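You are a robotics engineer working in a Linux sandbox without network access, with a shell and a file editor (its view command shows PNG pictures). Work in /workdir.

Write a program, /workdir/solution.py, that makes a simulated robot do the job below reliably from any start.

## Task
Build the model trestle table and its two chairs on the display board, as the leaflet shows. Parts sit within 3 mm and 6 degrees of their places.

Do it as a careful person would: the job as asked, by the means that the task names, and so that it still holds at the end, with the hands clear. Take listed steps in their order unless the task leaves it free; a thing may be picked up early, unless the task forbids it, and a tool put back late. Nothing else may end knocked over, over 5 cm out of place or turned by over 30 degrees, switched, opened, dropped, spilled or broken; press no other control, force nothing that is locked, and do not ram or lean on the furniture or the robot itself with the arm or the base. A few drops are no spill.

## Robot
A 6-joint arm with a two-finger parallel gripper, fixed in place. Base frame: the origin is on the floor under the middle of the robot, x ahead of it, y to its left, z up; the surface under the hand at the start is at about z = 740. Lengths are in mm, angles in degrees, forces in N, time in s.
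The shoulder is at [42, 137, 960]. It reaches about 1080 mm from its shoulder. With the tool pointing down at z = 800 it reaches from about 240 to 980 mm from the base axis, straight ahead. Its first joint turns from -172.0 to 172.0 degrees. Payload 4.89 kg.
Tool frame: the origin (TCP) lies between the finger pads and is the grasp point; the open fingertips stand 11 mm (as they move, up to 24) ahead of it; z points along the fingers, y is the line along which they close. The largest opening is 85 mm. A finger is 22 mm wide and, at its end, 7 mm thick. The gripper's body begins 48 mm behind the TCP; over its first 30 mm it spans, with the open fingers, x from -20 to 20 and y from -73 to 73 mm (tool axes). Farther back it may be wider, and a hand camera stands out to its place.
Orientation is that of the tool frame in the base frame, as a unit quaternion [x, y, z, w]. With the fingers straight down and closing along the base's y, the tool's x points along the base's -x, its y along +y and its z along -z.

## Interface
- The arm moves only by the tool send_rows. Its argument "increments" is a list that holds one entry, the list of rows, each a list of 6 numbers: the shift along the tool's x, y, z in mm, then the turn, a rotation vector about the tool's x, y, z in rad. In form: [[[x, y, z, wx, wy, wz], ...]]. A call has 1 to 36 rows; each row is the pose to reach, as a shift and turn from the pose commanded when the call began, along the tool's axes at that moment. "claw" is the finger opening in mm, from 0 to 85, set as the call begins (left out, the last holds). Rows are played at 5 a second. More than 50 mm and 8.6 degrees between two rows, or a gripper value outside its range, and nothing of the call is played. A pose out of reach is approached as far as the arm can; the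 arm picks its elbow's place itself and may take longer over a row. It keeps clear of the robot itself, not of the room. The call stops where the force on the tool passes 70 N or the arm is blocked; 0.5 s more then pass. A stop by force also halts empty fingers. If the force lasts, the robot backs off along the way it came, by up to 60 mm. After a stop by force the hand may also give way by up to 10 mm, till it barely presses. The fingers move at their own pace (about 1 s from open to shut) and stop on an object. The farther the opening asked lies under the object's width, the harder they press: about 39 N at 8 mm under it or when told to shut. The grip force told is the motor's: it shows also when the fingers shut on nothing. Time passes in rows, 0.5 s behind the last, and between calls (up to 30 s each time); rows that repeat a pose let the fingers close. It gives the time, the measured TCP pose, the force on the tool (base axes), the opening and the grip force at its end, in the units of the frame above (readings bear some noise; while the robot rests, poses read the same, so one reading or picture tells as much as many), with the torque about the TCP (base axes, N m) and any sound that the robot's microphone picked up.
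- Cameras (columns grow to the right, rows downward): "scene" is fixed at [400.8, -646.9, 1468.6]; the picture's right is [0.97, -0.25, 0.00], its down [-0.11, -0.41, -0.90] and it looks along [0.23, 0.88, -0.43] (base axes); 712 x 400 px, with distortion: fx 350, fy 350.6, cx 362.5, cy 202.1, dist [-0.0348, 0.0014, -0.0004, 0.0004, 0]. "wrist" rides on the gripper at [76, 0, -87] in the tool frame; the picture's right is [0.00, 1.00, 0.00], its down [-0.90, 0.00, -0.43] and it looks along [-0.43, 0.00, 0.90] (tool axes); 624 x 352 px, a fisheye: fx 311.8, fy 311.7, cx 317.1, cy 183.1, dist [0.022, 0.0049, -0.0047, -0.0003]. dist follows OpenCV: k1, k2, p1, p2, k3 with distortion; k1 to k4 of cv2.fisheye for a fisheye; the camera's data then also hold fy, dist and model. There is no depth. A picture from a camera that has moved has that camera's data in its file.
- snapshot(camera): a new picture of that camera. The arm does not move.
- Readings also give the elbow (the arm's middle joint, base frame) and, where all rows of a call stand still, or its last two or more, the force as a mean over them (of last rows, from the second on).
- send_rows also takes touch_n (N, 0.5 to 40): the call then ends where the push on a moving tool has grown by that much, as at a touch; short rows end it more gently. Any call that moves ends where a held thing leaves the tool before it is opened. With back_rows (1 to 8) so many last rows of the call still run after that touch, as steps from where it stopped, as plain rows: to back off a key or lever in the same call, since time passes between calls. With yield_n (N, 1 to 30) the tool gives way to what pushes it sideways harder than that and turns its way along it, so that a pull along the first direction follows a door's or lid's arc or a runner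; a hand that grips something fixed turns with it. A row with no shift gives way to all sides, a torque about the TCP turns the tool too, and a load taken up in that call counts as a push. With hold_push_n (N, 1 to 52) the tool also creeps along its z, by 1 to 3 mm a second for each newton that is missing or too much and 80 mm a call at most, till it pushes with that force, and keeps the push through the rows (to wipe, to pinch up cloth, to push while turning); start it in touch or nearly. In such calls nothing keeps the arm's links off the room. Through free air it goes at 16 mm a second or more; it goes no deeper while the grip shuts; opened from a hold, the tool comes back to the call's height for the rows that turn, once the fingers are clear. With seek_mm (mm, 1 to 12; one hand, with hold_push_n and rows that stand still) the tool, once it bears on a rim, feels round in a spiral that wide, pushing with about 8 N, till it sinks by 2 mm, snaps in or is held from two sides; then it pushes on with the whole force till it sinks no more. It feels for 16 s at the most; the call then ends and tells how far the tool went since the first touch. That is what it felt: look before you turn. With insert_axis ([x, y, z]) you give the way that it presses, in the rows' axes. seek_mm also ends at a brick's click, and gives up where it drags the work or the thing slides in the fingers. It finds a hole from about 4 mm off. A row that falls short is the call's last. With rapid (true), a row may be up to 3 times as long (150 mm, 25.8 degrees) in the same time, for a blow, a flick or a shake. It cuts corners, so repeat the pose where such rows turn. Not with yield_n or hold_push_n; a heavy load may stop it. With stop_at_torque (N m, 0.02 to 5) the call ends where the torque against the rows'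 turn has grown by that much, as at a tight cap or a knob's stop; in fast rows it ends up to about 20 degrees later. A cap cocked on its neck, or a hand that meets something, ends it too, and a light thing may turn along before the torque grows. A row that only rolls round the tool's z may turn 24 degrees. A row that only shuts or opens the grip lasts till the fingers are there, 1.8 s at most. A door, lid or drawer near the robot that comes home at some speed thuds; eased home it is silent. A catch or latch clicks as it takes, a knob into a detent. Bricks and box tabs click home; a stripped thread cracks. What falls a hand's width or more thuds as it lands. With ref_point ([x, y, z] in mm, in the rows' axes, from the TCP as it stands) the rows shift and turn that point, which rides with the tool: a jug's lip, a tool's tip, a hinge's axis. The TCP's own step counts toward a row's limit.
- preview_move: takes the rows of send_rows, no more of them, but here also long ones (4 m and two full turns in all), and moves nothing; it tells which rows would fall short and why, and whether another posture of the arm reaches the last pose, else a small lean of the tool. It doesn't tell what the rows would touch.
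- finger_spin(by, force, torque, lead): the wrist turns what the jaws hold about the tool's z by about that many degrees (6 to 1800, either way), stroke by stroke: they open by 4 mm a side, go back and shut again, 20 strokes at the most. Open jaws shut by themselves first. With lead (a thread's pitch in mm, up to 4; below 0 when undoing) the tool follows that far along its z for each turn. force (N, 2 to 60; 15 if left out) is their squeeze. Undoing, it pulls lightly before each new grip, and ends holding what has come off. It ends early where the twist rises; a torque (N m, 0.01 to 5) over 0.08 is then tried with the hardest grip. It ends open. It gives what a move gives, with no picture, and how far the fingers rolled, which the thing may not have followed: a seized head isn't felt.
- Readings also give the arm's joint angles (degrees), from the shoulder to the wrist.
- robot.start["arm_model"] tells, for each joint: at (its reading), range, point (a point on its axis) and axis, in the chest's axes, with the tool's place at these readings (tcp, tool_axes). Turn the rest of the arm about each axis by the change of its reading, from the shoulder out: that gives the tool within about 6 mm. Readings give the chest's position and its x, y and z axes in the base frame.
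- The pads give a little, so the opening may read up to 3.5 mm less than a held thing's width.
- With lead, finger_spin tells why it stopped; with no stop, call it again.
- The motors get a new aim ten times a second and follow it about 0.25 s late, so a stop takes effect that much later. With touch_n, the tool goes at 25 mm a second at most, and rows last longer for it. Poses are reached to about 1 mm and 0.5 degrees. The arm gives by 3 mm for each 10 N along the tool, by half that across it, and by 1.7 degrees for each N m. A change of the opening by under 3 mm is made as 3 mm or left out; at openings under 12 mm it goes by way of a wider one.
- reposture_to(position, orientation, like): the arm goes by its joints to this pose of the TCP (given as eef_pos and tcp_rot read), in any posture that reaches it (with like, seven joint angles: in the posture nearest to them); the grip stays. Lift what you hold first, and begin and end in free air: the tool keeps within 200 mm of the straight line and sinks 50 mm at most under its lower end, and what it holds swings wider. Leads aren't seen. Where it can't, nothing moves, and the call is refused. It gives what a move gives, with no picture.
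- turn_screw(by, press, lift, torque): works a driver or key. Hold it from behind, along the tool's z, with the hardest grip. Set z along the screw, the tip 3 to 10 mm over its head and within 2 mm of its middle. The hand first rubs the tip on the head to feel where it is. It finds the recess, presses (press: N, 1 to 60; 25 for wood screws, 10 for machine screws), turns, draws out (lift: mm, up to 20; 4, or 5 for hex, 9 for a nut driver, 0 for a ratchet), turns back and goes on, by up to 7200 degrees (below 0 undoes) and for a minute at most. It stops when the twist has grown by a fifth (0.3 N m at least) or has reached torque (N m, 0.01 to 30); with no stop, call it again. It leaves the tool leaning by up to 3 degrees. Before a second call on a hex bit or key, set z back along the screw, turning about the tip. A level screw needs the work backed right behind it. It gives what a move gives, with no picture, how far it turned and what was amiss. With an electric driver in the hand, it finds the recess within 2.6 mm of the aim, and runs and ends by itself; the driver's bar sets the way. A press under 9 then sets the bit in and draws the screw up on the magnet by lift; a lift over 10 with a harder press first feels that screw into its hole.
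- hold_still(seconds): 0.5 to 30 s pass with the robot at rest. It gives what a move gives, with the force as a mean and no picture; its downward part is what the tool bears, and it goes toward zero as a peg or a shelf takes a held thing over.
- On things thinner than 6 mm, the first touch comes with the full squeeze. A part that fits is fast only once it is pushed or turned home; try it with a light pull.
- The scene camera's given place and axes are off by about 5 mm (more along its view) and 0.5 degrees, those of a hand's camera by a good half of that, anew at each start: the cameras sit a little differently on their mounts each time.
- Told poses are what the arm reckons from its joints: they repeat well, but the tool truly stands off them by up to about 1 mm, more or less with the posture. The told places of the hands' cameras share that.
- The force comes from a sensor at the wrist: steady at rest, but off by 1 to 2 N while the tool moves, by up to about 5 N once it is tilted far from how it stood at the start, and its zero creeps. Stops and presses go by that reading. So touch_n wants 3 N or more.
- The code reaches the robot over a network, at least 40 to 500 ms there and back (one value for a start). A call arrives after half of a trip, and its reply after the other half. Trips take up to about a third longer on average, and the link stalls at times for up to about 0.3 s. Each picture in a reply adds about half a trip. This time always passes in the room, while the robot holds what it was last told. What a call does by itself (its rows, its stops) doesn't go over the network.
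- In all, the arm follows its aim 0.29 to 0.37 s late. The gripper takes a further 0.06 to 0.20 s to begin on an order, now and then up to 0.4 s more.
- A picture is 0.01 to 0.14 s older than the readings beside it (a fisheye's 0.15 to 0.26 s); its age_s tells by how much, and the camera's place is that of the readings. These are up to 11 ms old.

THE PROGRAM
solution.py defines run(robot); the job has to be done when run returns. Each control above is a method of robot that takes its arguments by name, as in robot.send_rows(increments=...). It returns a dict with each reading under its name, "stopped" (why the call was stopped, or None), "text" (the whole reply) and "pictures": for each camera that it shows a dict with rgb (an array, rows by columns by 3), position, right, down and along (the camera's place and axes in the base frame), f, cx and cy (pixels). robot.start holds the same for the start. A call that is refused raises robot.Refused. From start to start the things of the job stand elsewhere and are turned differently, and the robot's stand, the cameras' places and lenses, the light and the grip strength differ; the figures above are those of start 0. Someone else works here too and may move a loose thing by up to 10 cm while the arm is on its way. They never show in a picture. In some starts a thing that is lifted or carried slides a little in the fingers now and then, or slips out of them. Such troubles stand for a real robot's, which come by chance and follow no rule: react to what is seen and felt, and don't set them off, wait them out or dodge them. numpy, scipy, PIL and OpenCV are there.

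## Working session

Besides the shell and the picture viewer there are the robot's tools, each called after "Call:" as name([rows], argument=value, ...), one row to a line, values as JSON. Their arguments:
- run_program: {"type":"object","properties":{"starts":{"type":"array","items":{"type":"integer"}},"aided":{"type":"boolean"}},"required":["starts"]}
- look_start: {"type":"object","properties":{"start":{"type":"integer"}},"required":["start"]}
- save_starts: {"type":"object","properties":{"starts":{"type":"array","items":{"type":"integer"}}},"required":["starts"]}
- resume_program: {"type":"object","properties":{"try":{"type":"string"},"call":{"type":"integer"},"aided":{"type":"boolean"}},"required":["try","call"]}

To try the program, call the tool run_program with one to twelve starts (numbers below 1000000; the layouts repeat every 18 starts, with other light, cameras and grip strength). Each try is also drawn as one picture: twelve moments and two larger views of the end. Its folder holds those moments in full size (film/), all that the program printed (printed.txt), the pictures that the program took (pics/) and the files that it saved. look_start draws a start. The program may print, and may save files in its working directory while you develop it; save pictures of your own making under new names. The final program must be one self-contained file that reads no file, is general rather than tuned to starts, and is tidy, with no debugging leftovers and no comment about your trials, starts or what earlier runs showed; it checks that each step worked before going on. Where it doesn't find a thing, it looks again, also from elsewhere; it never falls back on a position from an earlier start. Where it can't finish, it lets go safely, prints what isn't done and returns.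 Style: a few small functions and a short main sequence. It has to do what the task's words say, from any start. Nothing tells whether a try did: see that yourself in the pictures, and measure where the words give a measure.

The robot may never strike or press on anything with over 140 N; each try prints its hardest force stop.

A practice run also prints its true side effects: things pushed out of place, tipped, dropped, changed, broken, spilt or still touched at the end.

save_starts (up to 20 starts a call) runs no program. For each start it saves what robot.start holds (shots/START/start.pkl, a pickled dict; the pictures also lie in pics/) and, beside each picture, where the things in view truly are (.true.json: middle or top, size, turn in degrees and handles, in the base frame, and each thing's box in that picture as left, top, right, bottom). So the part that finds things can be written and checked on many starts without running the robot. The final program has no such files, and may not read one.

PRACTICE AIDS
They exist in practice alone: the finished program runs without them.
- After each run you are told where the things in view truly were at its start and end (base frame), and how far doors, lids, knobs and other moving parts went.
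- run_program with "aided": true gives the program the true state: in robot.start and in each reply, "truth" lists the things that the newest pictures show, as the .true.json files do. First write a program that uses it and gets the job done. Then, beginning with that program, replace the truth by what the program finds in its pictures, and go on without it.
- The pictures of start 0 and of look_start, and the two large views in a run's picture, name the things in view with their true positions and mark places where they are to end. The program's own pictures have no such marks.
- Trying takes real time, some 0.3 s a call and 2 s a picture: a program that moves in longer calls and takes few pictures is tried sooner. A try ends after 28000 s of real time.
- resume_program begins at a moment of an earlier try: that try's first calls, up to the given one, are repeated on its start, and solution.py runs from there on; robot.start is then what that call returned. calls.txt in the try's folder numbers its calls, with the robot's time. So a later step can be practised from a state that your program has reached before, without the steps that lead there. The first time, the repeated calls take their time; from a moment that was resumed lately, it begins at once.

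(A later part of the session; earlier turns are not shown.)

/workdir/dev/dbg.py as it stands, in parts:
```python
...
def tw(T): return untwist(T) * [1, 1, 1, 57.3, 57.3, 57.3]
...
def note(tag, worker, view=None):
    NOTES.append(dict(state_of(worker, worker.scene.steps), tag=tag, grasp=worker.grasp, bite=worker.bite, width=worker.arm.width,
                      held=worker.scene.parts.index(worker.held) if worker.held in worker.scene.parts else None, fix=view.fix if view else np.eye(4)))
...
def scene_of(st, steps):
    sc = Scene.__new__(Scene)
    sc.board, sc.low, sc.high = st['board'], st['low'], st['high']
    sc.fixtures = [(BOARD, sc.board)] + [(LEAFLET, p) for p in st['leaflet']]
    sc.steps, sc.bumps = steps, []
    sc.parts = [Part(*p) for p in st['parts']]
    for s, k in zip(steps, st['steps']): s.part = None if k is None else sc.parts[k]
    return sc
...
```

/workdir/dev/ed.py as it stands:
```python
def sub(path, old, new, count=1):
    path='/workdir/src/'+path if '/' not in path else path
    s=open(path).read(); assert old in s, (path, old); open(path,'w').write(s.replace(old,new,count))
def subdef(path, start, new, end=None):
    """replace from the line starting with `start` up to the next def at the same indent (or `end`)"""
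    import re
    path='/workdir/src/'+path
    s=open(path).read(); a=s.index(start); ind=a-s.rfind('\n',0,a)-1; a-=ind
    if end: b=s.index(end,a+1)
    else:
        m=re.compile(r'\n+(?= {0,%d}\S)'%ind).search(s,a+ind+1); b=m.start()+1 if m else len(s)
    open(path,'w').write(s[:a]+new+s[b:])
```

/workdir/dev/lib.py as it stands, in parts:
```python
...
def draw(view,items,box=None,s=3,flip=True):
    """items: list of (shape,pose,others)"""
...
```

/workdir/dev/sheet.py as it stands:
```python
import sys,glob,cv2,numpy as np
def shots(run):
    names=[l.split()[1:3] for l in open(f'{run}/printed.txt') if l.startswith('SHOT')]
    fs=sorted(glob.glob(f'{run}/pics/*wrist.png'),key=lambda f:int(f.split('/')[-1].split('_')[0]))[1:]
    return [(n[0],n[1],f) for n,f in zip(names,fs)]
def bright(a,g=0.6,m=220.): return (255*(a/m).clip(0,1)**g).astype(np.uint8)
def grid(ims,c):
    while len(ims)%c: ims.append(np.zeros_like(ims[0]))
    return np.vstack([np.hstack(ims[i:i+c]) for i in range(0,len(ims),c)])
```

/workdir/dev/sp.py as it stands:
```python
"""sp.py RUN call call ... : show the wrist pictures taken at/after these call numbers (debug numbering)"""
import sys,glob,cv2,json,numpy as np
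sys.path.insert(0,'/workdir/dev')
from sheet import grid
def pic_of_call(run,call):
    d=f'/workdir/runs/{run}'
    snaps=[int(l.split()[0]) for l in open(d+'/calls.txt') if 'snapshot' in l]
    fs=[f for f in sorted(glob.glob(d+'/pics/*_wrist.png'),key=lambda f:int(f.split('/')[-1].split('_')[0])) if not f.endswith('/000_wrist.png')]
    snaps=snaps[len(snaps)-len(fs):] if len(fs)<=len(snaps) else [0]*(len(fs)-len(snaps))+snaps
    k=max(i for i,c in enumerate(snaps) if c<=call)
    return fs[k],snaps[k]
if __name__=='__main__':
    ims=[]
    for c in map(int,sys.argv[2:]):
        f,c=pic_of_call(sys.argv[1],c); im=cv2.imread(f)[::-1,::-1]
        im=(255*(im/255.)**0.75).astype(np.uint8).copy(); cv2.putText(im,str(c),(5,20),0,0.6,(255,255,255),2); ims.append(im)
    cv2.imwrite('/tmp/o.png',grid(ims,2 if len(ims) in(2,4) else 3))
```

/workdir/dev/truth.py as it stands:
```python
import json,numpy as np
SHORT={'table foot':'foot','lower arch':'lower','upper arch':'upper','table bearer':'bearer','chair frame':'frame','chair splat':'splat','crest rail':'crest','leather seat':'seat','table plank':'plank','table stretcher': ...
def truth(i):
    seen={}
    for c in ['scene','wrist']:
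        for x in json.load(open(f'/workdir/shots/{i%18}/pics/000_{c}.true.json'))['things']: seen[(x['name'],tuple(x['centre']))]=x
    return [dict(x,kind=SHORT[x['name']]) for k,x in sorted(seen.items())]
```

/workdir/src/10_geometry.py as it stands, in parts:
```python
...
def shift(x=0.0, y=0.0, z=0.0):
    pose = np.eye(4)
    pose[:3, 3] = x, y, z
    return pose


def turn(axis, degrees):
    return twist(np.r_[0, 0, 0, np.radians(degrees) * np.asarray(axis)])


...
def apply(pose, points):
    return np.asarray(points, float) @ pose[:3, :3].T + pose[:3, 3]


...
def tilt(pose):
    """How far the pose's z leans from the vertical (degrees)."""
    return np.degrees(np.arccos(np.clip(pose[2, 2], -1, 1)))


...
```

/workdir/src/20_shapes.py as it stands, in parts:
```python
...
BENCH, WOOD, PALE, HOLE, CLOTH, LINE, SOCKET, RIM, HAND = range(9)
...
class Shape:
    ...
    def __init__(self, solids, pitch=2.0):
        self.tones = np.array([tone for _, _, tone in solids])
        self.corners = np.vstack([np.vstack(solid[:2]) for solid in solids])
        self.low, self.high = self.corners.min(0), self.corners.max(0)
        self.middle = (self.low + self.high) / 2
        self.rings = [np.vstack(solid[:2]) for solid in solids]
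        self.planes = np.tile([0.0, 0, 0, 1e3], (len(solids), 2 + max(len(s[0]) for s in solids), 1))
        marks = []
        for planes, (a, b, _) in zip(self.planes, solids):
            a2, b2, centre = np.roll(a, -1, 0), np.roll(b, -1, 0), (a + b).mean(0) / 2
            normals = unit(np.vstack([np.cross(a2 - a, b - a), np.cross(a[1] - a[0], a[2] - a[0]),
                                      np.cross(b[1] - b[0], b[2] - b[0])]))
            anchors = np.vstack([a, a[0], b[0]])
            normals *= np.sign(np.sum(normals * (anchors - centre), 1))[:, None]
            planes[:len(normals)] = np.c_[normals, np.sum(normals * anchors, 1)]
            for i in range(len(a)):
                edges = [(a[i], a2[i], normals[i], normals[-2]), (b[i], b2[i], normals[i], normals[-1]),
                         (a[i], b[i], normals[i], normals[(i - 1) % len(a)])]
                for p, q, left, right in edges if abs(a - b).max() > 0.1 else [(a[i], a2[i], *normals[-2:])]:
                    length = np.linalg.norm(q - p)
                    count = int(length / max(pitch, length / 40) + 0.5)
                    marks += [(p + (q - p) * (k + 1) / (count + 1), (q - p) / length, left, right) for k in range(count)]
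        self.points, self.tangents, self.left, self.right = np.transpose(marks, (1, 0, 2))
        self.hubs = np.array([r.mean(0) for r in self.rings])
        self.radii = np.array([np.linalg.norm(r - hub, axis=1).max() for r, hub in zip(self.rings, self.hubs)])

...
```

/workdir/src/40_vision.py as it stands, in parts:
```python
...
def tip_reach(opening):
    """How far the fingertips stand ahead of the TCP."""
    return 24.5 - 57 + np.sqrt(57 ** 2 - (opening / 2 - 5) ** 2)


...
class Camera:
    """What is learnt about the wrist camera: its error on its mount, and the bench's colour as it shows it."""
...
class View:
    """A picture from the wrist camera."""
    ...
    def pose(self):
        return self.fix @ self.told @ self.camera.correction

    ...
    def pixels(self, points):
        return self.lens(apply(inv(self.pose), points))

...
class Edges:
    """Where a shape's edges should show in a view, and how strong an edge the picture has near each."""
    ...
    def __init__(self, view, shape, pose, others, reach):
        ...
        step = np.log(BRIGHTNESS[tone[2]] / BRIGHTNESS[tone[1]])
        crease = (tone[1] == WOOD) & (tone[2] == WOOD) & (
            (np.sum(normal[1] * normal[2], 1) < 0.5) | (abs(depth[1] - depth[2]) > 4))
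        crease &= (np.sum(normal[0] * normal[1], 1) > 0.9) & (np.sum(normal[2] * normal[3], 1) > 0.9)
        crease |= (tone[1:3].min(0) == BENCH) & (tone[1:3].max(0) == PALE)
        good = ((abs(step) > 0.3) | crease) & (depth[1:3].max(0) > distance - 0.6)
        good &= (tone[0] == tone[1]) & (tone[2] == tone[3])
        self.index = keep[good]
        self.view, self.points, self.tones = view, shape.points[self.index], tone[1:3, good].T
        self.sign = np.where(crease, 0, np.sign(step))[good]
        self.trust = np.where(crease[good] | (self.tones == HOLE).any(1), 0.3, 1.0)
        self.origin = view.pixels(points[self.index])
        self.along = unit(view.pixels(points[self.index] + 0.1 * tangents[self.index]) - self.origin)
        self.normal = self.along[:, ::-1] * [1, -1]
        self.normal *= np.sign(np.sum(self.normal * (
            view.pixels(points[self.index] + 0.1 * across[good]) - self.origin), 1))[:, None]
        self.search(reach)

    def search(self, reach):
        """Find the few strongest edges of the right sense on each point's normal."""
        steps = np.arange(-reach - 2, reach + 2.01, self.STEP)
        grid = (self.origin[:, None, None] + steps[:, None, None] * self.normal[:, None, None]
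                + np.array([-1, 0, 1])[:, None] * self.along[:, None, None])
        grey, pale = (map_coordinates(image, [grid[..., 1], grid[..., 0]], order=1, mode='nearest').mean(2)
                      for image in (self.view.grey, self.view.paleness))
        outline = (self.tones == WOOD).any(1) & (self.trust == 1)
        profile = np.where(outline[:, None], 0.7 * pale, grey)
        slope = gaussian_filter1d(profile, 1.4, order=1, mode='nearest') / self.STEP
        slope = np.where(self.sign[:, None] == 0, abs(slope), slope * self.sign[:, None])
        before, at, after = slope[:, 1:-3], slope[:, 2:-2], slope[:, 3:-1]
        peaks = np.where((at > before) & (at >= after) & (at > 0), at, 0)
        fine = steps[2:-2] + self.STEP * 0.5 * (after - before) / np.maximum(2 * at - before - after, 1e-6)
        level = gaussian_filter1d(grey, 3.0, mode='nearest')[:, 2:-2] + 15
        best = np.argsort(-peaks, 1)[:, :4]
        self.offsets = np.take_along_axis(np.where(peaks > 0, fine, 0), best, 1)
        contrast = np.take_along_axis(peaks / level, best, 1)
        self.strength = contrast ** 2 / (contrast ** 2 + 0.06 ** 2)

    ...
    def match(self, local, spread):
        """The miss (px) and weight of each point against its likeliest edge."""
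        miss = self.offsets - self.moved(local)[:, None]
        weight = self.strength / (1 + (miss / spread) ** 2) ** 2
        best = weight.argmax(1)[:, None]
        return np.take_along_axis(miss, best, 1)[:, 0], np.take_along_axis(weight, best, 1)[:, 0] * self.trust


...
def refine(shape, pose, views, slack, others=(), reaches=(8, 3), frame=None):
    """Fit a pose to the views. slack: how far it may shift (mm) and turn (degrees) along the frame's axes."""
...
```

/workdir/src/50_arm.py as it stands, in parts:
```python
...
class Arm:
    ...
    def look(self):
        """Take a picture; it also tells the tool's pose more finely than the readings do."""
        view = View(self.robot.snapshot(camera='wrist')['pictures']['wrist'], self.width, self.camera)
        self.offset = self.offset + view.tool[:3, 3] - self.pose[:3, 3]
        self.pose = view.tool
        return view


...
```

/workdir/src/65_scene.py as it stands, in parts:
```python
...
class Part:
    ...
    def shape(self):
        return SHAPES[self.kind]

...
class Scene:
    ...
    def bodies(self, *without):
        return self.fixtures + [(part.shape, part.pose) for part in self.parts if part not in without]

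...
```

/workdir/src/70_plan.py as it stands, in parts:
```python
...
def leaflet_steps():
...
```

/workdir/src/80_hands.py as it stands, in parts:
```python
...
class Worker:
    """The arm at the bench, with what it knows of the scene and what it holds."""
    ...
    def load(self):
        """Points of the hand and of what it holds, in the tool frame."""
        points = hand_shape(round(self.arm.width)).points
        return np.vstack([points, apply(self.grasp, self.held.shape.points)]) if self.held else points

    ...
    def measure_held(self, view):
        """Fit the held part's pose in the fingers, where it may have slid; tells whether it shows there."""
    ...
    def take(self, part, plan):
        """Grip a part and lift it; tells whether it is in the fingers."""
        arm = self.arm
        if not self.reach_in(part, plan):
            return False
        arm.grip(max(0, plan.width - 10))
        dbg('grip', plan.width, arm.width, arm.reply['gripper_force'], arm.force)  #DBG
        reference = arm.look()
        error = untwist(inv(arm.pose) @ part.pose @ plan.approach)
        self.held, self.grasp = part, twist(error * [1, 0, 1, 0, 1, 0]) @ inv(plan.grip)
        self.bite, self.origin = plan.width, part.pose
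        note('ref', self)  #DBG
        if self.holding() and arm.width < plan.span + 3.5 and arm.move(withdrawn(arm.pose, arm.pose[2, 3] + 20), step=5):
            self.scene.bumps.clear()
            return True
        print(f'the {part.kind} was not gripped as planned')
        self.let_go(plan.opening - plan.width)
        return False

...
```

```bash
cd /workdir && cat > dev/notes.py <<'E'
"""in-hand pictures with truth from aided runs"""
from lib import *
from sp import pic_of_call
from truth import SHORT
def notes(run):
    d=pickle.load(open(f'/workdir/runs/{run}/notes.pkl','rb')); out=[]; ref=None
    for n in d['notes']:
        n['run']=run
        if n['held'] is None: continue
        n['kind']=n['parts'][n['held']][0]
        n['truth']=[t for t in d['truth'].get(n['calls'],[]) if SHORT.get(t['name'])==n['kind']]
        if n['tag']=='ref': ref=n; k=0
        else: k+=1
        n['ref']=ref; n['k']=k; out.append(n)
    return out
def setup(n):
    steps=leaflet_steps(); sc=scene_of(n,steps); cam=Camera(); cam.correction,cam.tint=n['correction'],n['tint']
    view=View(load(pic_of_call(n['run'],n['calls'])[0]),n['width'],cam); view.fix=n['fix']
    part=sc.parts[n['held']]; part.pose=view.fix@view.tool@n['ref']['grasp']
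    return sc,view,part
E
cat > /tmp/c.py <<'E'
import sys; sys.path.insert(0,'/workdir/dev')
from notes import *
for run in sys.argv[1:]:
    line=''
    for n in notes(run):
        sc,view,part=setup(n)
        if n['k']==0: print(line); line=f"{run[4:]} {n['calls']} {n['kind'][:5]:5}"
        if not n['truth']: continue
        t=min(n['truth'],key=lambda t:np.linalg.norm(part.middle-t['centre']))
        d=(np.array(t['centre'])-part.middle)@view.tool[:3,:3]
        if np.linalg.norm(d)>20: line+=' ?'; continue
        line+=f" | {d[0]:.0f},{d[2]:.0f} t{t['tilt']-tilt(part.pose):.0f}"
    print(line)
E
python /tmp/c.py 017_start15 017_start6 017_start1 | sed 's/-0,/0,/g; s/,-0 /,0 /g; s/t-0/t0/g' | cut -c1-200
```

```text
start15 45 frame | -1,-1 t0 | 0,0 t0 | 0,0 t0 | 1,0 t0
start15 64 frame | -1,-1 t0 | 1,0 t0 | 0,0 t0 | 1,-1 t0
start15 83 seat  | -1,0 t0 | 0,0 t0 | 0,0 t0 | 0,0 t0
start15 102 seat  ?
start15 121 seat  | 0,0 t0 | 0,0 t0 | 0,0 t0 | 0,0 t0
start15 140 splat | 0,0 t0 | 1,0 t0 | 1,0 t1 | 1,1 t0 | 0,0 t0
start15 162 splat | 1,0 t0 | 0,0 t1 | 0,0 t0 | 1,-1 t0 | 1,0 t0 | 1,-1 t0
start15 187 crest | 0,-1 t0 | 1,-1 t0 | 1,0 t0 | 0,-1 t0
start15 206 crest | 0,-1 t0 | 0,0 t0 | 0,-1 t0 | 0,-1 t0
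start15 225 foot  | -1,0 t0 | 0,0 t0 | 0,0 t0 | 0,0 t-1 | 0,0 t0
start15 247 foot  | 0,0 t0 | 1,0 t0 | 1,0 t1 | 1,0 t0
start15 266 lower | 0,0 t0 | 1,0 t1 | 1,0 t0 | 0,0 t0
start15 285 lower | 0,0 t1 | 1,0 t1 | 1,-1 t0 | 0,0 t-1
start15 308 stret
start15 327 upper | 0,0 t0 | 0,0 t1 | 0,0 t1 | 0,0 t1
start15 346 upper | 1,0 t0 | 0,-1 t1 | 0,-1 t0 | 0,-1 t0
start15 365 beare | 0,1 t0 | 1,1 t0 | 0,0 t0 | 0,0 t0
start15 384 beare | 0,0 t0 | 0,0 t0 | 0,0 t0 | 1,0 t0
start15 407 plank
start15 434 plank
start15 460 plank

start6 45 frame | 0,-1 t0 | 0,0 t1 | 0,0 t0 | 0,0 t-1
start6 64 frame | 0,-1 t0
start6 84 frame | 0,-1 t0 | 1,0 t0 | 0,0 t0 | 0,0 t0
start6 109 seat  | -1,0 t0 | 0,0 t0 | 0,0 t0 | 0,0 t0
start6 136 seat  | -1,0 t0 | -1,0 t0 | -1,0 t0 | 0,0 t0
start6 155 splat | 0,1 t0 | 0,1 t0 | 0,0 t0 | 0,0 t0 | 0,0 t0 | 0,0 t0
start6 180 splat | 0,0 t0 | 0,0 t0 | 0,0 t0 | 0,0 t0 | 0,0 t0
start6 223 upper | 0,0 t0
start6 237 crest | 0,-1 t0 | 1,-1 t0 | 0,0 t0 | 0,-1 t0
start6 256 crest | 0,-1 t0 | 0,0 t0 | 0,0 t0 | 0,-1 t0
start6 275 foot  | -1,0 t0 | 1,0 t0 | 1,-1 t0 | 0,0 t-1 | 0,0 t0 | 1,0 t0
start6 300 foot  | 0,0 t0 | 0,2 t0 | 0,3 t0 | 0,2 t0 | 0,2 t-1
start6 322 lower | 0,0 t0 | 1,-1 t0 | 0,0 t0 | 1,0 t0
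start6 341 lower | 0,0 t0 | 0,0 t0 | 1,0 t0 | 0,0 t-1
start6 364 stret
start6 383 upper | 0,0 t0 | 1,0 t0 | 0,0 t0 | 0,0 t0
start6 427 upper | 0,0 t0
start6 441 upper | 0,0 t0 | 0,0 t0 | 1,0 t0 | 0,0 t0
start6 460 beare | -1,1 t0 | 1,0 t0 | 0,0 t0 | 1,-1 t-1
start6 479 beare | 0,0 t0 | 0,0 t0 | 0,0 t0 | 1,0 t-1
start6 502 plank
start6 525 plank
start6 551 plank
start6 568 plank

start1 45 frame | -1,0 t0 | 0,0 t0 | -1,0 t0 | -1,-1 t0
start1 64 frame | -1,-1 t0
start1 81 frame | -1,0 t0 | 0,0 t0 | 0,1 t0 | -1,0 t0
start1 100 seat  | 0,0 t0 | 0,0 t0 | -1,0 t0 | 0,0 t0
start1 119 seat  | 0,0 t0 | 0,0 t0 | -1,0 t0 | -1,0 t1
start1 138 splat | 0,1 t0 | -1,0 t0 | 0,0 t0 | 0,0 t0 | -1,0 t0 | -1,0 t0
start1 163 splat | 0,1 t0 | -1,0 t0 | 0,0 t0 | 0,0 t0 | 0,0 t0 | 0,0 t0
start1 188 crest | 0,-1 t0 | -1,0 t1 | -1,-1 t1 | 0,0 t0
start1 221 crest | 0,-1 t0 | -1,-1 t0 | -1,0 t0 | 0,0 t0
start1 240 foot  | 0,0 t0 | 0,-1 t0 | -1,-1 t0 | -1,0 t0
start1 259 foot  | -1,0 t0 | -1,0 t0 | -1,0 t0 | 0,0 t0
start1 286 lower | 0,0 t0 | -1,0 t0 | -1,0 t0 | 0,0 t-1
```

```bash
cd /workdir && for r in 017_start1 017_start2 017_start4 017_start5 017_start6 017_start15; do echo == $r; grep -v "^\[" runs/$r/printed.txt | uniq -c | head -12; done; sed -n '/^\[60\]/,/^\[84\]/p' runs/017_start6/printed.txt | cut -c1-130 | head -24;  grep -E "^\[(9[5-9]|10[0-9]|11[0-9])\]" runs/017_start15/printed.txt | cut -c1-130
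```

```text
== 017_start1
      1 the frame has slipped from the fingers
      1 the crest is not where it was seen
      8 the lower is not where it was seen
      1 stopped: the lower could not be fitted
      1 not built in: lower, stretcher, upper, upper, bearer, bearer, plank, plank, plank
== 017_start2
      1 the table and both chairs are built
== 017_start4
      1 the seat is not where it was seen
      1 stopped: no seat was found
      1 not built in: seat, splat, splat, crest, crest, foot, foot, lower, lower, stretcher, upper, upper, bearer, bearer, plank, plank, plank
== 017_start5
      1 the crest was not gripped as planned
      1 the crest is not where it was seen
      1 stopped: the bearer could not be fitted
      1 not built in: bearer, plank, plank, plank
== 017_start6
      1 the frame was not gripped as planned
      1 the frame is not where it was seen
      1 the seat is not where it was seen
      1 the plank has slipped from the fingers
      1 the table and both chairs are built
== 017_start15
      1 the seat was not gripped as planned
      1 the seat is not where it was seen
      1 the table and both chairs are built
[97] settle 4.79 6.6 -4.42
[97] inspect seat [-0.03 -0.09  0.38  2.01 -1.04  0.38] 0.72 z -0.0 tilt 0.0
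[97] plan seat [  0.     0.    28.61   0.   180.01   0.  ] 35 49.0 1.94 0.0
[99] pregrasp [-0.46 -0.03 -0.03  0.    0.01 -0.42] 0.64
[100] down [-0.46  0.08 -0.63 -0.22  0.03 -0.12] [1.  0.1 1.2] None
[101] grip 35 25.2 0.0 [1.3 0.3 0.5]
[116] settle 2.7 2.48 -2.59
[116] inspect seat [-0.45  1.11  0.44  5.49  1.54  0.33] 0.66 z -0.0 tilt 0.0
[116] plan seat [  0.     0.    28.61   0.   180.01   0.  ] 35 49.0 1.91 0.0
[118] pregrasp [-0.04 -0.26 -0.03  0.    0.01 -0.04] 0.6
[119] down [-0.09 -0.06 -0.16  0.11 -0.03  0.28] [1.1 0.6 1.4] None
```

```bash
cd /workdir && grep -B6 -A4 "has slipped" runs/017_start1/printed.txt runs/017_start6/printed.txt | cut -c1-170; sed -n '63,72p' runs/017_start1/calls.txt;  sed -n '549,558p' runs/017_start6/calls.txt; ls runs/017_start1; python dev/sp.py 017_start1 64 70 72 74
```

```text
runs/017_start1/printed.txt-[59] inspect frame [-0.55  0.35 -0.05  0.06  0.48  0.22] 0.68 z 0.0 tilt 0.0
runs/017_start1/printed.txt-[59] plan frame [   0.      0.     66.78  127.29 -127.29    0.  ] 55.4 69.4 1.4 0.0
runs/017_start1/printed.txt-[61] pregrasp [ 0.17  0.05 -0.01  0.    0.    0.04] 0.66
runs/017_start1/printed.txt-[62] down [ 0.2  -0.39 -0.29 -0.1  -0.33 -0.16] [ 0.4 -0.2  0.7] None
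runs/017_start1/printed.txt-[63] grip 55.4 55.9 28.6 [ 0.1 -0.4  0.6]
runs/017_start1/printed.txt-[66] set down [ -0.06   0.23 -23.8   -0.07  -0.1   -0.16] stopped in row 1: the held thing left the tool; the commande lost
runs/017_start1/printed.txt:the frame has slipped from the fingers
runs/017_start1/printed.txt-[76] settle 0.29 0.2 0.07
runs/017_start1/printed.txt-[76] inspect frame [ 0.59 -0.25  0.69 -0.22 -0.64 -0.02] 0.73 z 0.0 tilt 0.0
runs/017_start1/printed.txt-[76] plan frame [   0.      0.     66.78  127.29 -127.29    0.  ] 55.4 69.4 1.49 0.0
runs/017_start1/printed.txt-[78] pregrasp [ 0.1   0.26  0.01  0.   -0.02  0.02] 0.69
--
runs/017_start6/printed.txt-[546] inspect plank [-0.19 -0.05  0.54 -0.84 -0.14 -0.02] 0.65 z 12.0 tilt 0.0
runs/017_start6/printed.txt-[546] plan plank [  0.     0.    27.74   0.   180.01   0.  ] 44.4 58.4 6.47 4.44
runs/017_start6/printed.txt-[548] pregrasp [-0.76  0.06 -0.02  0.    0.02  0.1 ] 0.65
runs/017_start6/printed.txt-[549] down [ 0.3  -0.61  0.12  0.   -0.02 -0.17] [ 0.2 -0.3  1.8] None
runs/017_start6/printed.txt-[550] grip 44.4 44.4 24.6 [ 0.1 -0.5  1.5]
runs/017_start6/printed.txt-[553] set down [ 199.47   60.91 -146.94   -0.08    0.37   91.84] stopped in row 17: the held thing left the tool; the command lost
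runs/017_start6/printed.txt:the plank has slipped from the fingers
runs/017_start6/printed.txt-[563] settle 1.87 0.53 -1.87
runs/017_start6/printed.txt-[563] inspect plank [-0.78 -0.49  1.43  0.35 -0.34 -0.21] 0.56 z -0.0 tilt 0.0
runs/017_start6/printed.txt-[563] plan plank [  0.     0.    27.74   0.   180.01   0.  ] 44.4 58.4 7.07 4.44
runs/017_start6/printed.txt-[565] pregrasp [-0.62  0.3  -0.02 -0.    0.02 -0.01] 0.45
63 142.3 s send_rows
64 142.5 s snapshot
65 144.1 s send_rows
66 144.9 s send_rows
67 146.4 s send_rows
68 148.6 s send_rows
69 151.9 s send_rows
70 152.0 s snapshot
71 157.4 s send_rows
72 157.6 s snapshot
549 1162.6 s send_rows
550 1164.0 s send_rows
551 1164.2 s snapshot
552 1165.9 s send_rows
553 1170.4 s send_rows
554 1171.8 s send_rows
555 1173.8 s send_rows
556 1177.3 s send_rows
557 1177.5 s snapshot
558 1182.8 s send_rows
calls.txt
film
film.png
notes.pkl
pics
printed.txt
solution.py
states.pkl
```

View /tmp/o.png

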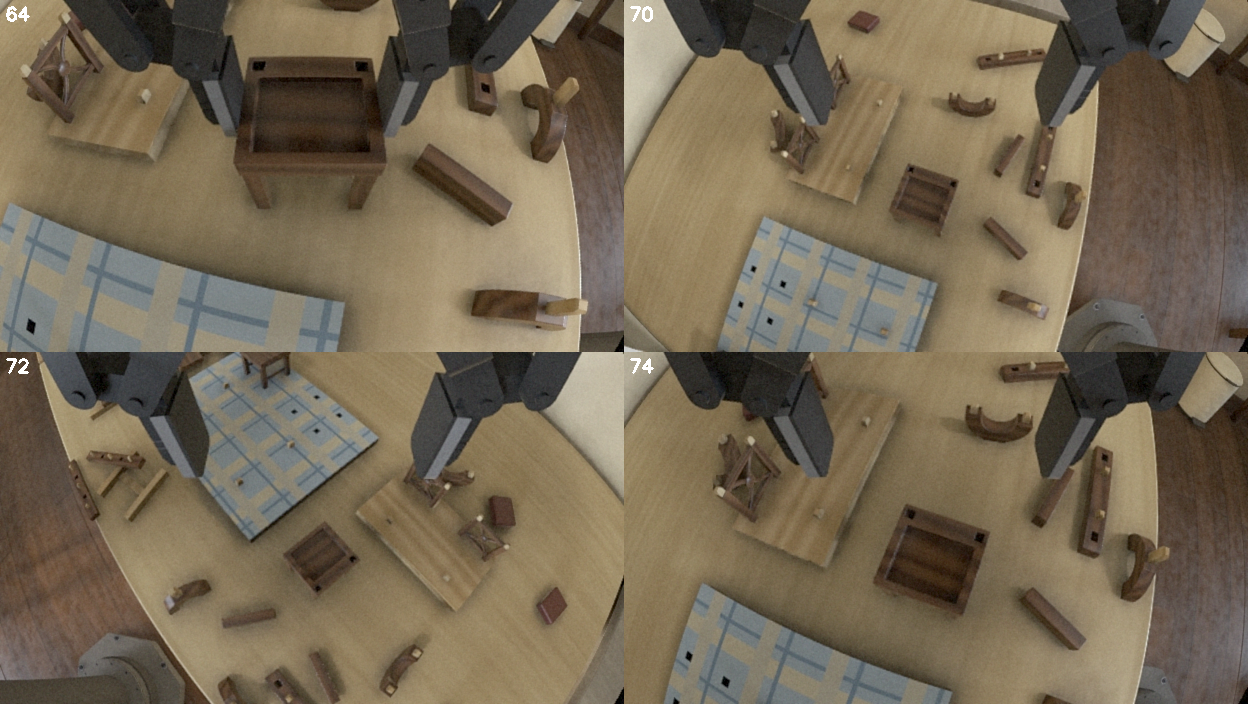

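```bash
cd /workdir && cat > dev/slide.py <<'E'
"""slide.py RUN... : estimator on real pictures with a prior that is off by a made-up slide"""
from notes import *
import lib
lib.dbg=lambda *a:None; lib.note=lambda *a:None
class A: pass
rng=np.random.default_rng(1)
res=[]
for run in sys.argv[1:]:
    ns=notes(run)
    for i,n in enumerate(ns):
        if n['k'] not in (1,2): continue
        if run=='017_start6' and n['ref']['calls'] in (300,502): continue
        sc,view,part=setup(n)
        # the tight fit from the true prior serves as the truth
        tool=view.fix@view.tool; pads=tool@shift(z=tip_reach(n['bite'])-8)
        true,q=refine(part.shape,part.pose,[view],(1,.6,.12,.7,1,.7),sc.bodies(part),(6,3),pads)
        for z,a in ((0,0),(rng.uniform(1.5,5),0),(rng.uniform(0,3),rng.choice([-1,1])*rng.uniform(3,9))):
            w=Worker(A(),sc); w.held,w.bite=part,n['bite']
            w.grasp=inv(tool)@pads@inv(shift(z=z)@turn(Y,a))@inv(pads)@tool@n['ref']['grasp']; w.first=w.grasp
            t=time.time(); w.measure_held(view); t=time.time()-t
            e=tw(inv(pads)@part.pose@inv(true)@pads)
            foot=np.linalg.norm((part.pose-true)[:2,3])
            res.append((n['kind'],0 if z==0 else 1 if a==0 else 2,foot,abs((part.pose-true)[2,3]),abs(e[4]),t,run,n['calls'],z,a))
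pickle.dump(res,open(f'/tmp/slide_{sys.argv[1]}.pkl','wb'))
E
cat > dev/slide.sh <<'E'
cd /workdir/dev; export OMP_NUM_THREADS=1 OPENBLAS_NUM_THREADS=1; (python slide.py 017_start15 017_start5 017_start4 & python slide.py 017_start2 017_start6 017_start1; wait)
python - <<'F'
import pickle,numpy as np
r=pickle.load(open('/tmp/slide_017_start15.pkl','rb'))+pickle.load(open('/tmp/slide_017_start2.pkl','rb'))
for k in dict.fromkeys(x[0] for x in r):
    s=f'{k:10}'
    for m in range(3):
        a=np.array([x[2:6] for x in r if x[0]==k and x[1]==m])
        s+=f' | n{len(a)} xy>1.2:{(a[:,0]>1.2).sum():2} z>1.5:{(a[:,1]>1.5).sum():2} a>2:{(a[:,2]>2).sum():2} t{a[:,3].mean():.1f}'
    print(s)
print([sum(x[1]==m and (x[2]>1.2 or x[3]>1.5 or x[4]>2) for x in r) for m in range(3)],len(r)//3)
F
E
time bash dev/slide.sh
```

```text
frame      | n24 xy>1.2: 0 z>1.5: 0 a>2: 0 t0.1 | n24 xy>1.2: 3 z>1.5: 2 a>2: 0 t0.1 | n24 xy>1.2: 3 z>1.5: 0 a>2: 2 t0.1
seat       | n24 xy>1.2: 0 z>1.5: 0 a>2: 0 t0.0 | n24 xy>1.2:20 z>1.5:18 a>2: 8 t0.0 | n24 xy>1.2: 8 z>1.5: 8 a>2:11 t0.0
splat      | n20 xy>1.2: 0 z>1.5: 0 a>2: 0 t0.0 | n20 xy>1.2: 0 z>1.5: 2 a>2: 0 t0.2 | n20 xy>1.2: 2 z>1.5: 2 a>2: 2 t0.2
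crest      | n20 xy>1.2: 0 z>1.5: 0 a>2: 0 t0.0 | n20 xy>1.2: 3 z>1.5: 4 a>2: 1 t0.0 | n20 xy>1.2: 5 z>1.5: 7 a>2:13 t0.0
foot       | n18 xy>1.2: 0 z>1.5: 0 a>2: 0 t0.0 | n18 xy>1.2: 2 z>1.5: 4 a>2: 0 t0.0 | n18 xy>1.2: 0 z>1.5: 6 a>2: 9 t0.0
lower      | n18 xy>1.2: 0 z>1.5: 0 a>2: 0 t0.0 | n18 xy>1.2: 3 z>1.5:15 a>2: 2 t0.0 | n18 xy>1.2: 8 z>1.5:10 a>2: 8 t0.1
stretcher  | n8 xy>1.2: 0 z>1.5: 0 a>2: 0 t0.0 | n8 xy>1.2: 0 z>1.5: 1 a>2: 0 t0.0 | n8 xy>1.2: 0 z>1.5: 1 a>2: 1 t0.0
upper      | n16 xy>1.2: 0 z>1.5: 0 a>2: 0 t0.0 | n16 xy>1.2: 4 z>1.5:11 a>2: 3 t0.1 | n16 xy>1.2: 4 z>1.5: 4 a>2:10 t0.1
bearer     | n14 xy>1.2: 0 z>1.5: 0 a>2: 0 t0.0 | n14 xy>1.2: 2 z>1.5: 3 a>2: 1 t0.0 | n14 xy>1.2: 0 z>1.5: 0 a>2: 0 t0.1
plank      | n16 xy>1.2: 0 z>1.5: 0 a>2: 0 t0.0 | n16 xy>1.2: 0 z>1.5: 2 a>2: 0 t0.0 | n16 xy>1.2: 0 z>1.5: 0 a>2: 0 t0.0
[np.int64(0), np.int64(70), np.int64(68)] 178
real	0m18.664s
user	0m34.688s
sys	0m0.279s
```

```bash
cd /workdir && python - <<'E'
import sys; sys.path.insert(0,'dev')
from ed import *
sub('20_shapes.py',"""        self.hubs = np.array([r.mean(0) for r in self.rings])""","""        self.bias, self.trust = np.zeros_like(self.points), np.ones(len(self.points))
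        self.hubs = np.array([r.mean(0) for r in self.rings])""")
sub('40_vision.py',"""        self.view, self.points, self.tones = view, shape.points[self.index], tone[1:3, good].T""",
"""        self.view, self.points, self.tones = view, (shape.points + shape.bias)[self.index], tone[1:3, good].T
        self.across = (across * wide[:, None] / 2)[good] @ pose[:3, :3]""")
sub('40_vision.py',"""        self.trust = np.where(crease[good] | (self.tones == HOLE).any(1), 0.3, 1.0)
        self.origin = view.pixels(points[self.index])
""","""        self.faint = crease[good] | (self.tones == HOLE).any(1)
        self.trust = np.where(self.faint, 0.3, 1.0) * shape.trust[self.index]
        points = apply(pose, shape.points + shape.bias)
        self.origin = view.pixels(points[self.index])
""")
sub('40_vision.py',"outline = (self.tones == WOOD).any(1) & (self.trust == 1)","outline = (self.tones == WOOD).any(1) & ~self.faint")
E
cat > dev/slide2.py <<'E'
from notes import *
import copy
rng=np.random.default_rng(1)
def learnt(shape,pose,view,others,drop):
    e=Edges(view,shape,pose,others,3); miss,w=e.match(inv(view.pose)@pose,2.0); ok=w>0.25*e.trust
    s=copy.copy(shape); s.bias=shape.bias.copy(); s.trust=shape.trust.copy()
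    s.bias[e.index[ok]]=(e.across*miss[:,None])[ok]; s.trust[e.index[~ok]]=drop
    s.trust[e.index[ok&e.faint]]=2
    return s
res=[]
for run in sys.argv[1:]:
    for n in notes(run):
        if n['k'] not in (1,2): continue
        if run=='017_start6' and n['ref']['calls'] in (300,502): continue
        rsc,rv,rp=setup(n['ref']); rpads=rv.tool@shift(z=tip_reach(n['bite'])-8)
        rpose,q=refine(rp.shape,rp.pose,[rv],(1,.6,.12,.7,1,.7),rsc.bodies(rp),(6,3),rpads)
        sc,view,part=setup(n); others=sc.bodies(part)
        tool=view.fix@view.tool; pads=tool@shift(z=tip_reach(n['bite'])-8)
        true,q=refine(part.shape,part.pose,[view],(1,.6,.12,.7,1,.7),others,(6,3),pads)
        g=inv(rv.tool)@rpose
        shapes=[part.shape,learnt(part.shape,rpose,rv,rsc.bodies(rp),0.3)]
        for z,a in ((0,0),(rng.uniform(1.5,5),0),(rng.uniform(0,3),rng.choice([-1,1])*rng.uniform(3,9))):
            prior=pads@inv(shift(z=z)@turn(Y,a))@inv(pads)@tool@g
            out=[]
            for s in shapes:
                fits=[refine(s,prior,[view],(.7,.6,.12,.7,.7,.7),others,(4,3),pads)]
                fits+=[refine(s,pads@shift(z=zz)@turn(Y,aa)@inv(pads)@prior,[view],(.6,.4,1,.5,2,.5),others,(5,3),pads) for zz in (0.5,2.5,4.5) for aa in (-8,-4,0,4,8)]
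                out.append([(q,np.linalg.norm((p-true)[:2,3]),abs((p-true)[2,3]),abs(tw(inv(true)@p)[3:]).max(),*tw(inv(pads)@p@inv(prior)@pads)[[0,2,4]]) for p,q in fits])
            res.append(dict(kind=n['kind'],mode=0 if z==0 else 1 if a==0 else 2,run=run,call=n['calls'],z=z,a=a,fits=np.array(out)))
pickle.dump(res,open(f'/tmp/slide2_{sys.argv[1]}.pkl','wb'))
E
cat > dev/slide2r.py <<'E'
import pickle,numpy as np
r=pickle.load(open('/tmp/slide2_017_start15.pkl','rb'))+pickle.load(open('/tmp/slide2_017_start2.pkl','rb'))
def pick(f,c,cx):
    cost=c+cx*abs(f[:,4])+0.03*np.maximum(0,-f[:,5])+0.002*abs(f[:,6]); cost[0]=0
    return f[np.argmax(f[:,0]-cost)]
for m in (0,1):
  for c,cx in ((0.0,0),(0.02,0),(0.02,0.02),(0.04,0.02),(0.06,0.02),(0.1,0.02)):
    bad=[[x['kind'] for x in r if x['mode']==mode for p in [pick(x['fits'][m],c,cx)] if p[1]>1.2 or p[2]>1.5 or p[3]>2] for mode in range(3)]
    print(m,c,cx,[len(b) for b in bad],len(r)//3, *([{k:b.count(k) for k in dict.fromkeys(b)} for b in bad] if c==0.04 else []))
E
cd dev; export OMP_NUM_THREADS=1 OPENBLAS_NUM_THREADS=1; time (python slide2.py 017_start15 017_start5 017_start4 & python slide2.py 017_start2 017_start6 017_start1; wait); python slide2r.py
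```

```text
0 0.0 0 [30, 20, 29] 178
0 0.02 0 [22, 22, 29] 178
0 0.02 0.02 [17, 22, 27] 178
0 0.04 0.02 [9, 24, 28] 178 {'crest': 4, 'frame': 2, 'seat': 3} {'seat': 10, 'crest': 7, 'frame': 2, 'lower': 3, 'stretcher': 1, 'foot': 1} {'seat': 14, 'crest': 7, 'frame': 2, 'lower': 3, 'stretcher': 2}
0 0.06 0.02 [4, 26, 34] 178
0 0.1 0.02 [0, 40, 45] 178
1 0.0 0 [22, 22, 29] 178
1 0.02 0 [18, 24, 31] 178
1 0.02 0.02 [18, 28, 29] 178
1 0.04 0.02 [12, 35, 29] 178 {'crest': 5, 'seat': 4, 'lower': 3} {'seat': 15, 'crest': 7, 'lower': 7, 'plank': 3, 'stretcher': 2, 'foot': 1} {'seat': 11, 'crest': 9, 'lower': 8, 'stretcher': 1}
1 0.06 0.02 [9, 37, 30] 178
1 0.1 0.02 [1, 49, 35] 178
real	2m22.412s
user	4m20.793s
sys	0m1.320s
```

```bash
cd /workdir && python - <<'E'
import sys; sys.path.insert(0,'dev')
from ed import *
sub('20_shapes.py',"""        self.bias, self.trust = np.zeros_like(self.points), np.ones(len(self.points))
""","")
sub('40_vision.py',"""        self.view, self.points, self.tones = view, (shape.points + shape.bias)[self.index], tone[1:3, good].T
        self.across = (across * wide[:, None] / 2)[good] @ pose[:3, :3]""","""        self.view, self.points, self.tones = view, shape.points[self.index], tone[1:3, good].T""")
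sub('40_vision.py',"""        self.faint = crease[good] | (self.tones == HOLE).any(1)
        self.trust = np.where(self.faint, 0.3, 1.0) * shape.trust[self.index]
        points = apply(pose, shape.points + shape.bias)
""","""        self.trust = np.where(crease[good] | (self.tones == HOLE).any(1), 0.3, 1.0)
""")
sub('40_vision.py',"outline = (self.tones == WOOD).any(1) & ~self.faint","outline = (self.tones == WOOD).any(1) & (self.trust == 1)")
sub('80_hands.py',"""        reference = arm.look()
""","")
sub('80_hands.py',"""        note('ref', self)  #DBG
""","""        note('ref', self)  #DBG
""")
E
cat > /tmp/d.py <<'E'
import sys; sys.path.insert(0,'/workdir/dev')
from notes import *
ims=[]
for kind in ('seat','crest'):
  for run in ('017_start2','017_start6'):
    ns=[n for n in notes(run) if n['kind']==kind and n['k'] in (0,2)][-2:]
    for n in ns:
        sc,view,part=setup(n)
        ims.append(draw(view,[(part.shape,part.pose,sc.bodies(part))],(160,130),s=3))
cv2.imwrite('/tmp/o.png',tile(ims,4))
E
python /tmp/d.py
```

```text
(no output)
```

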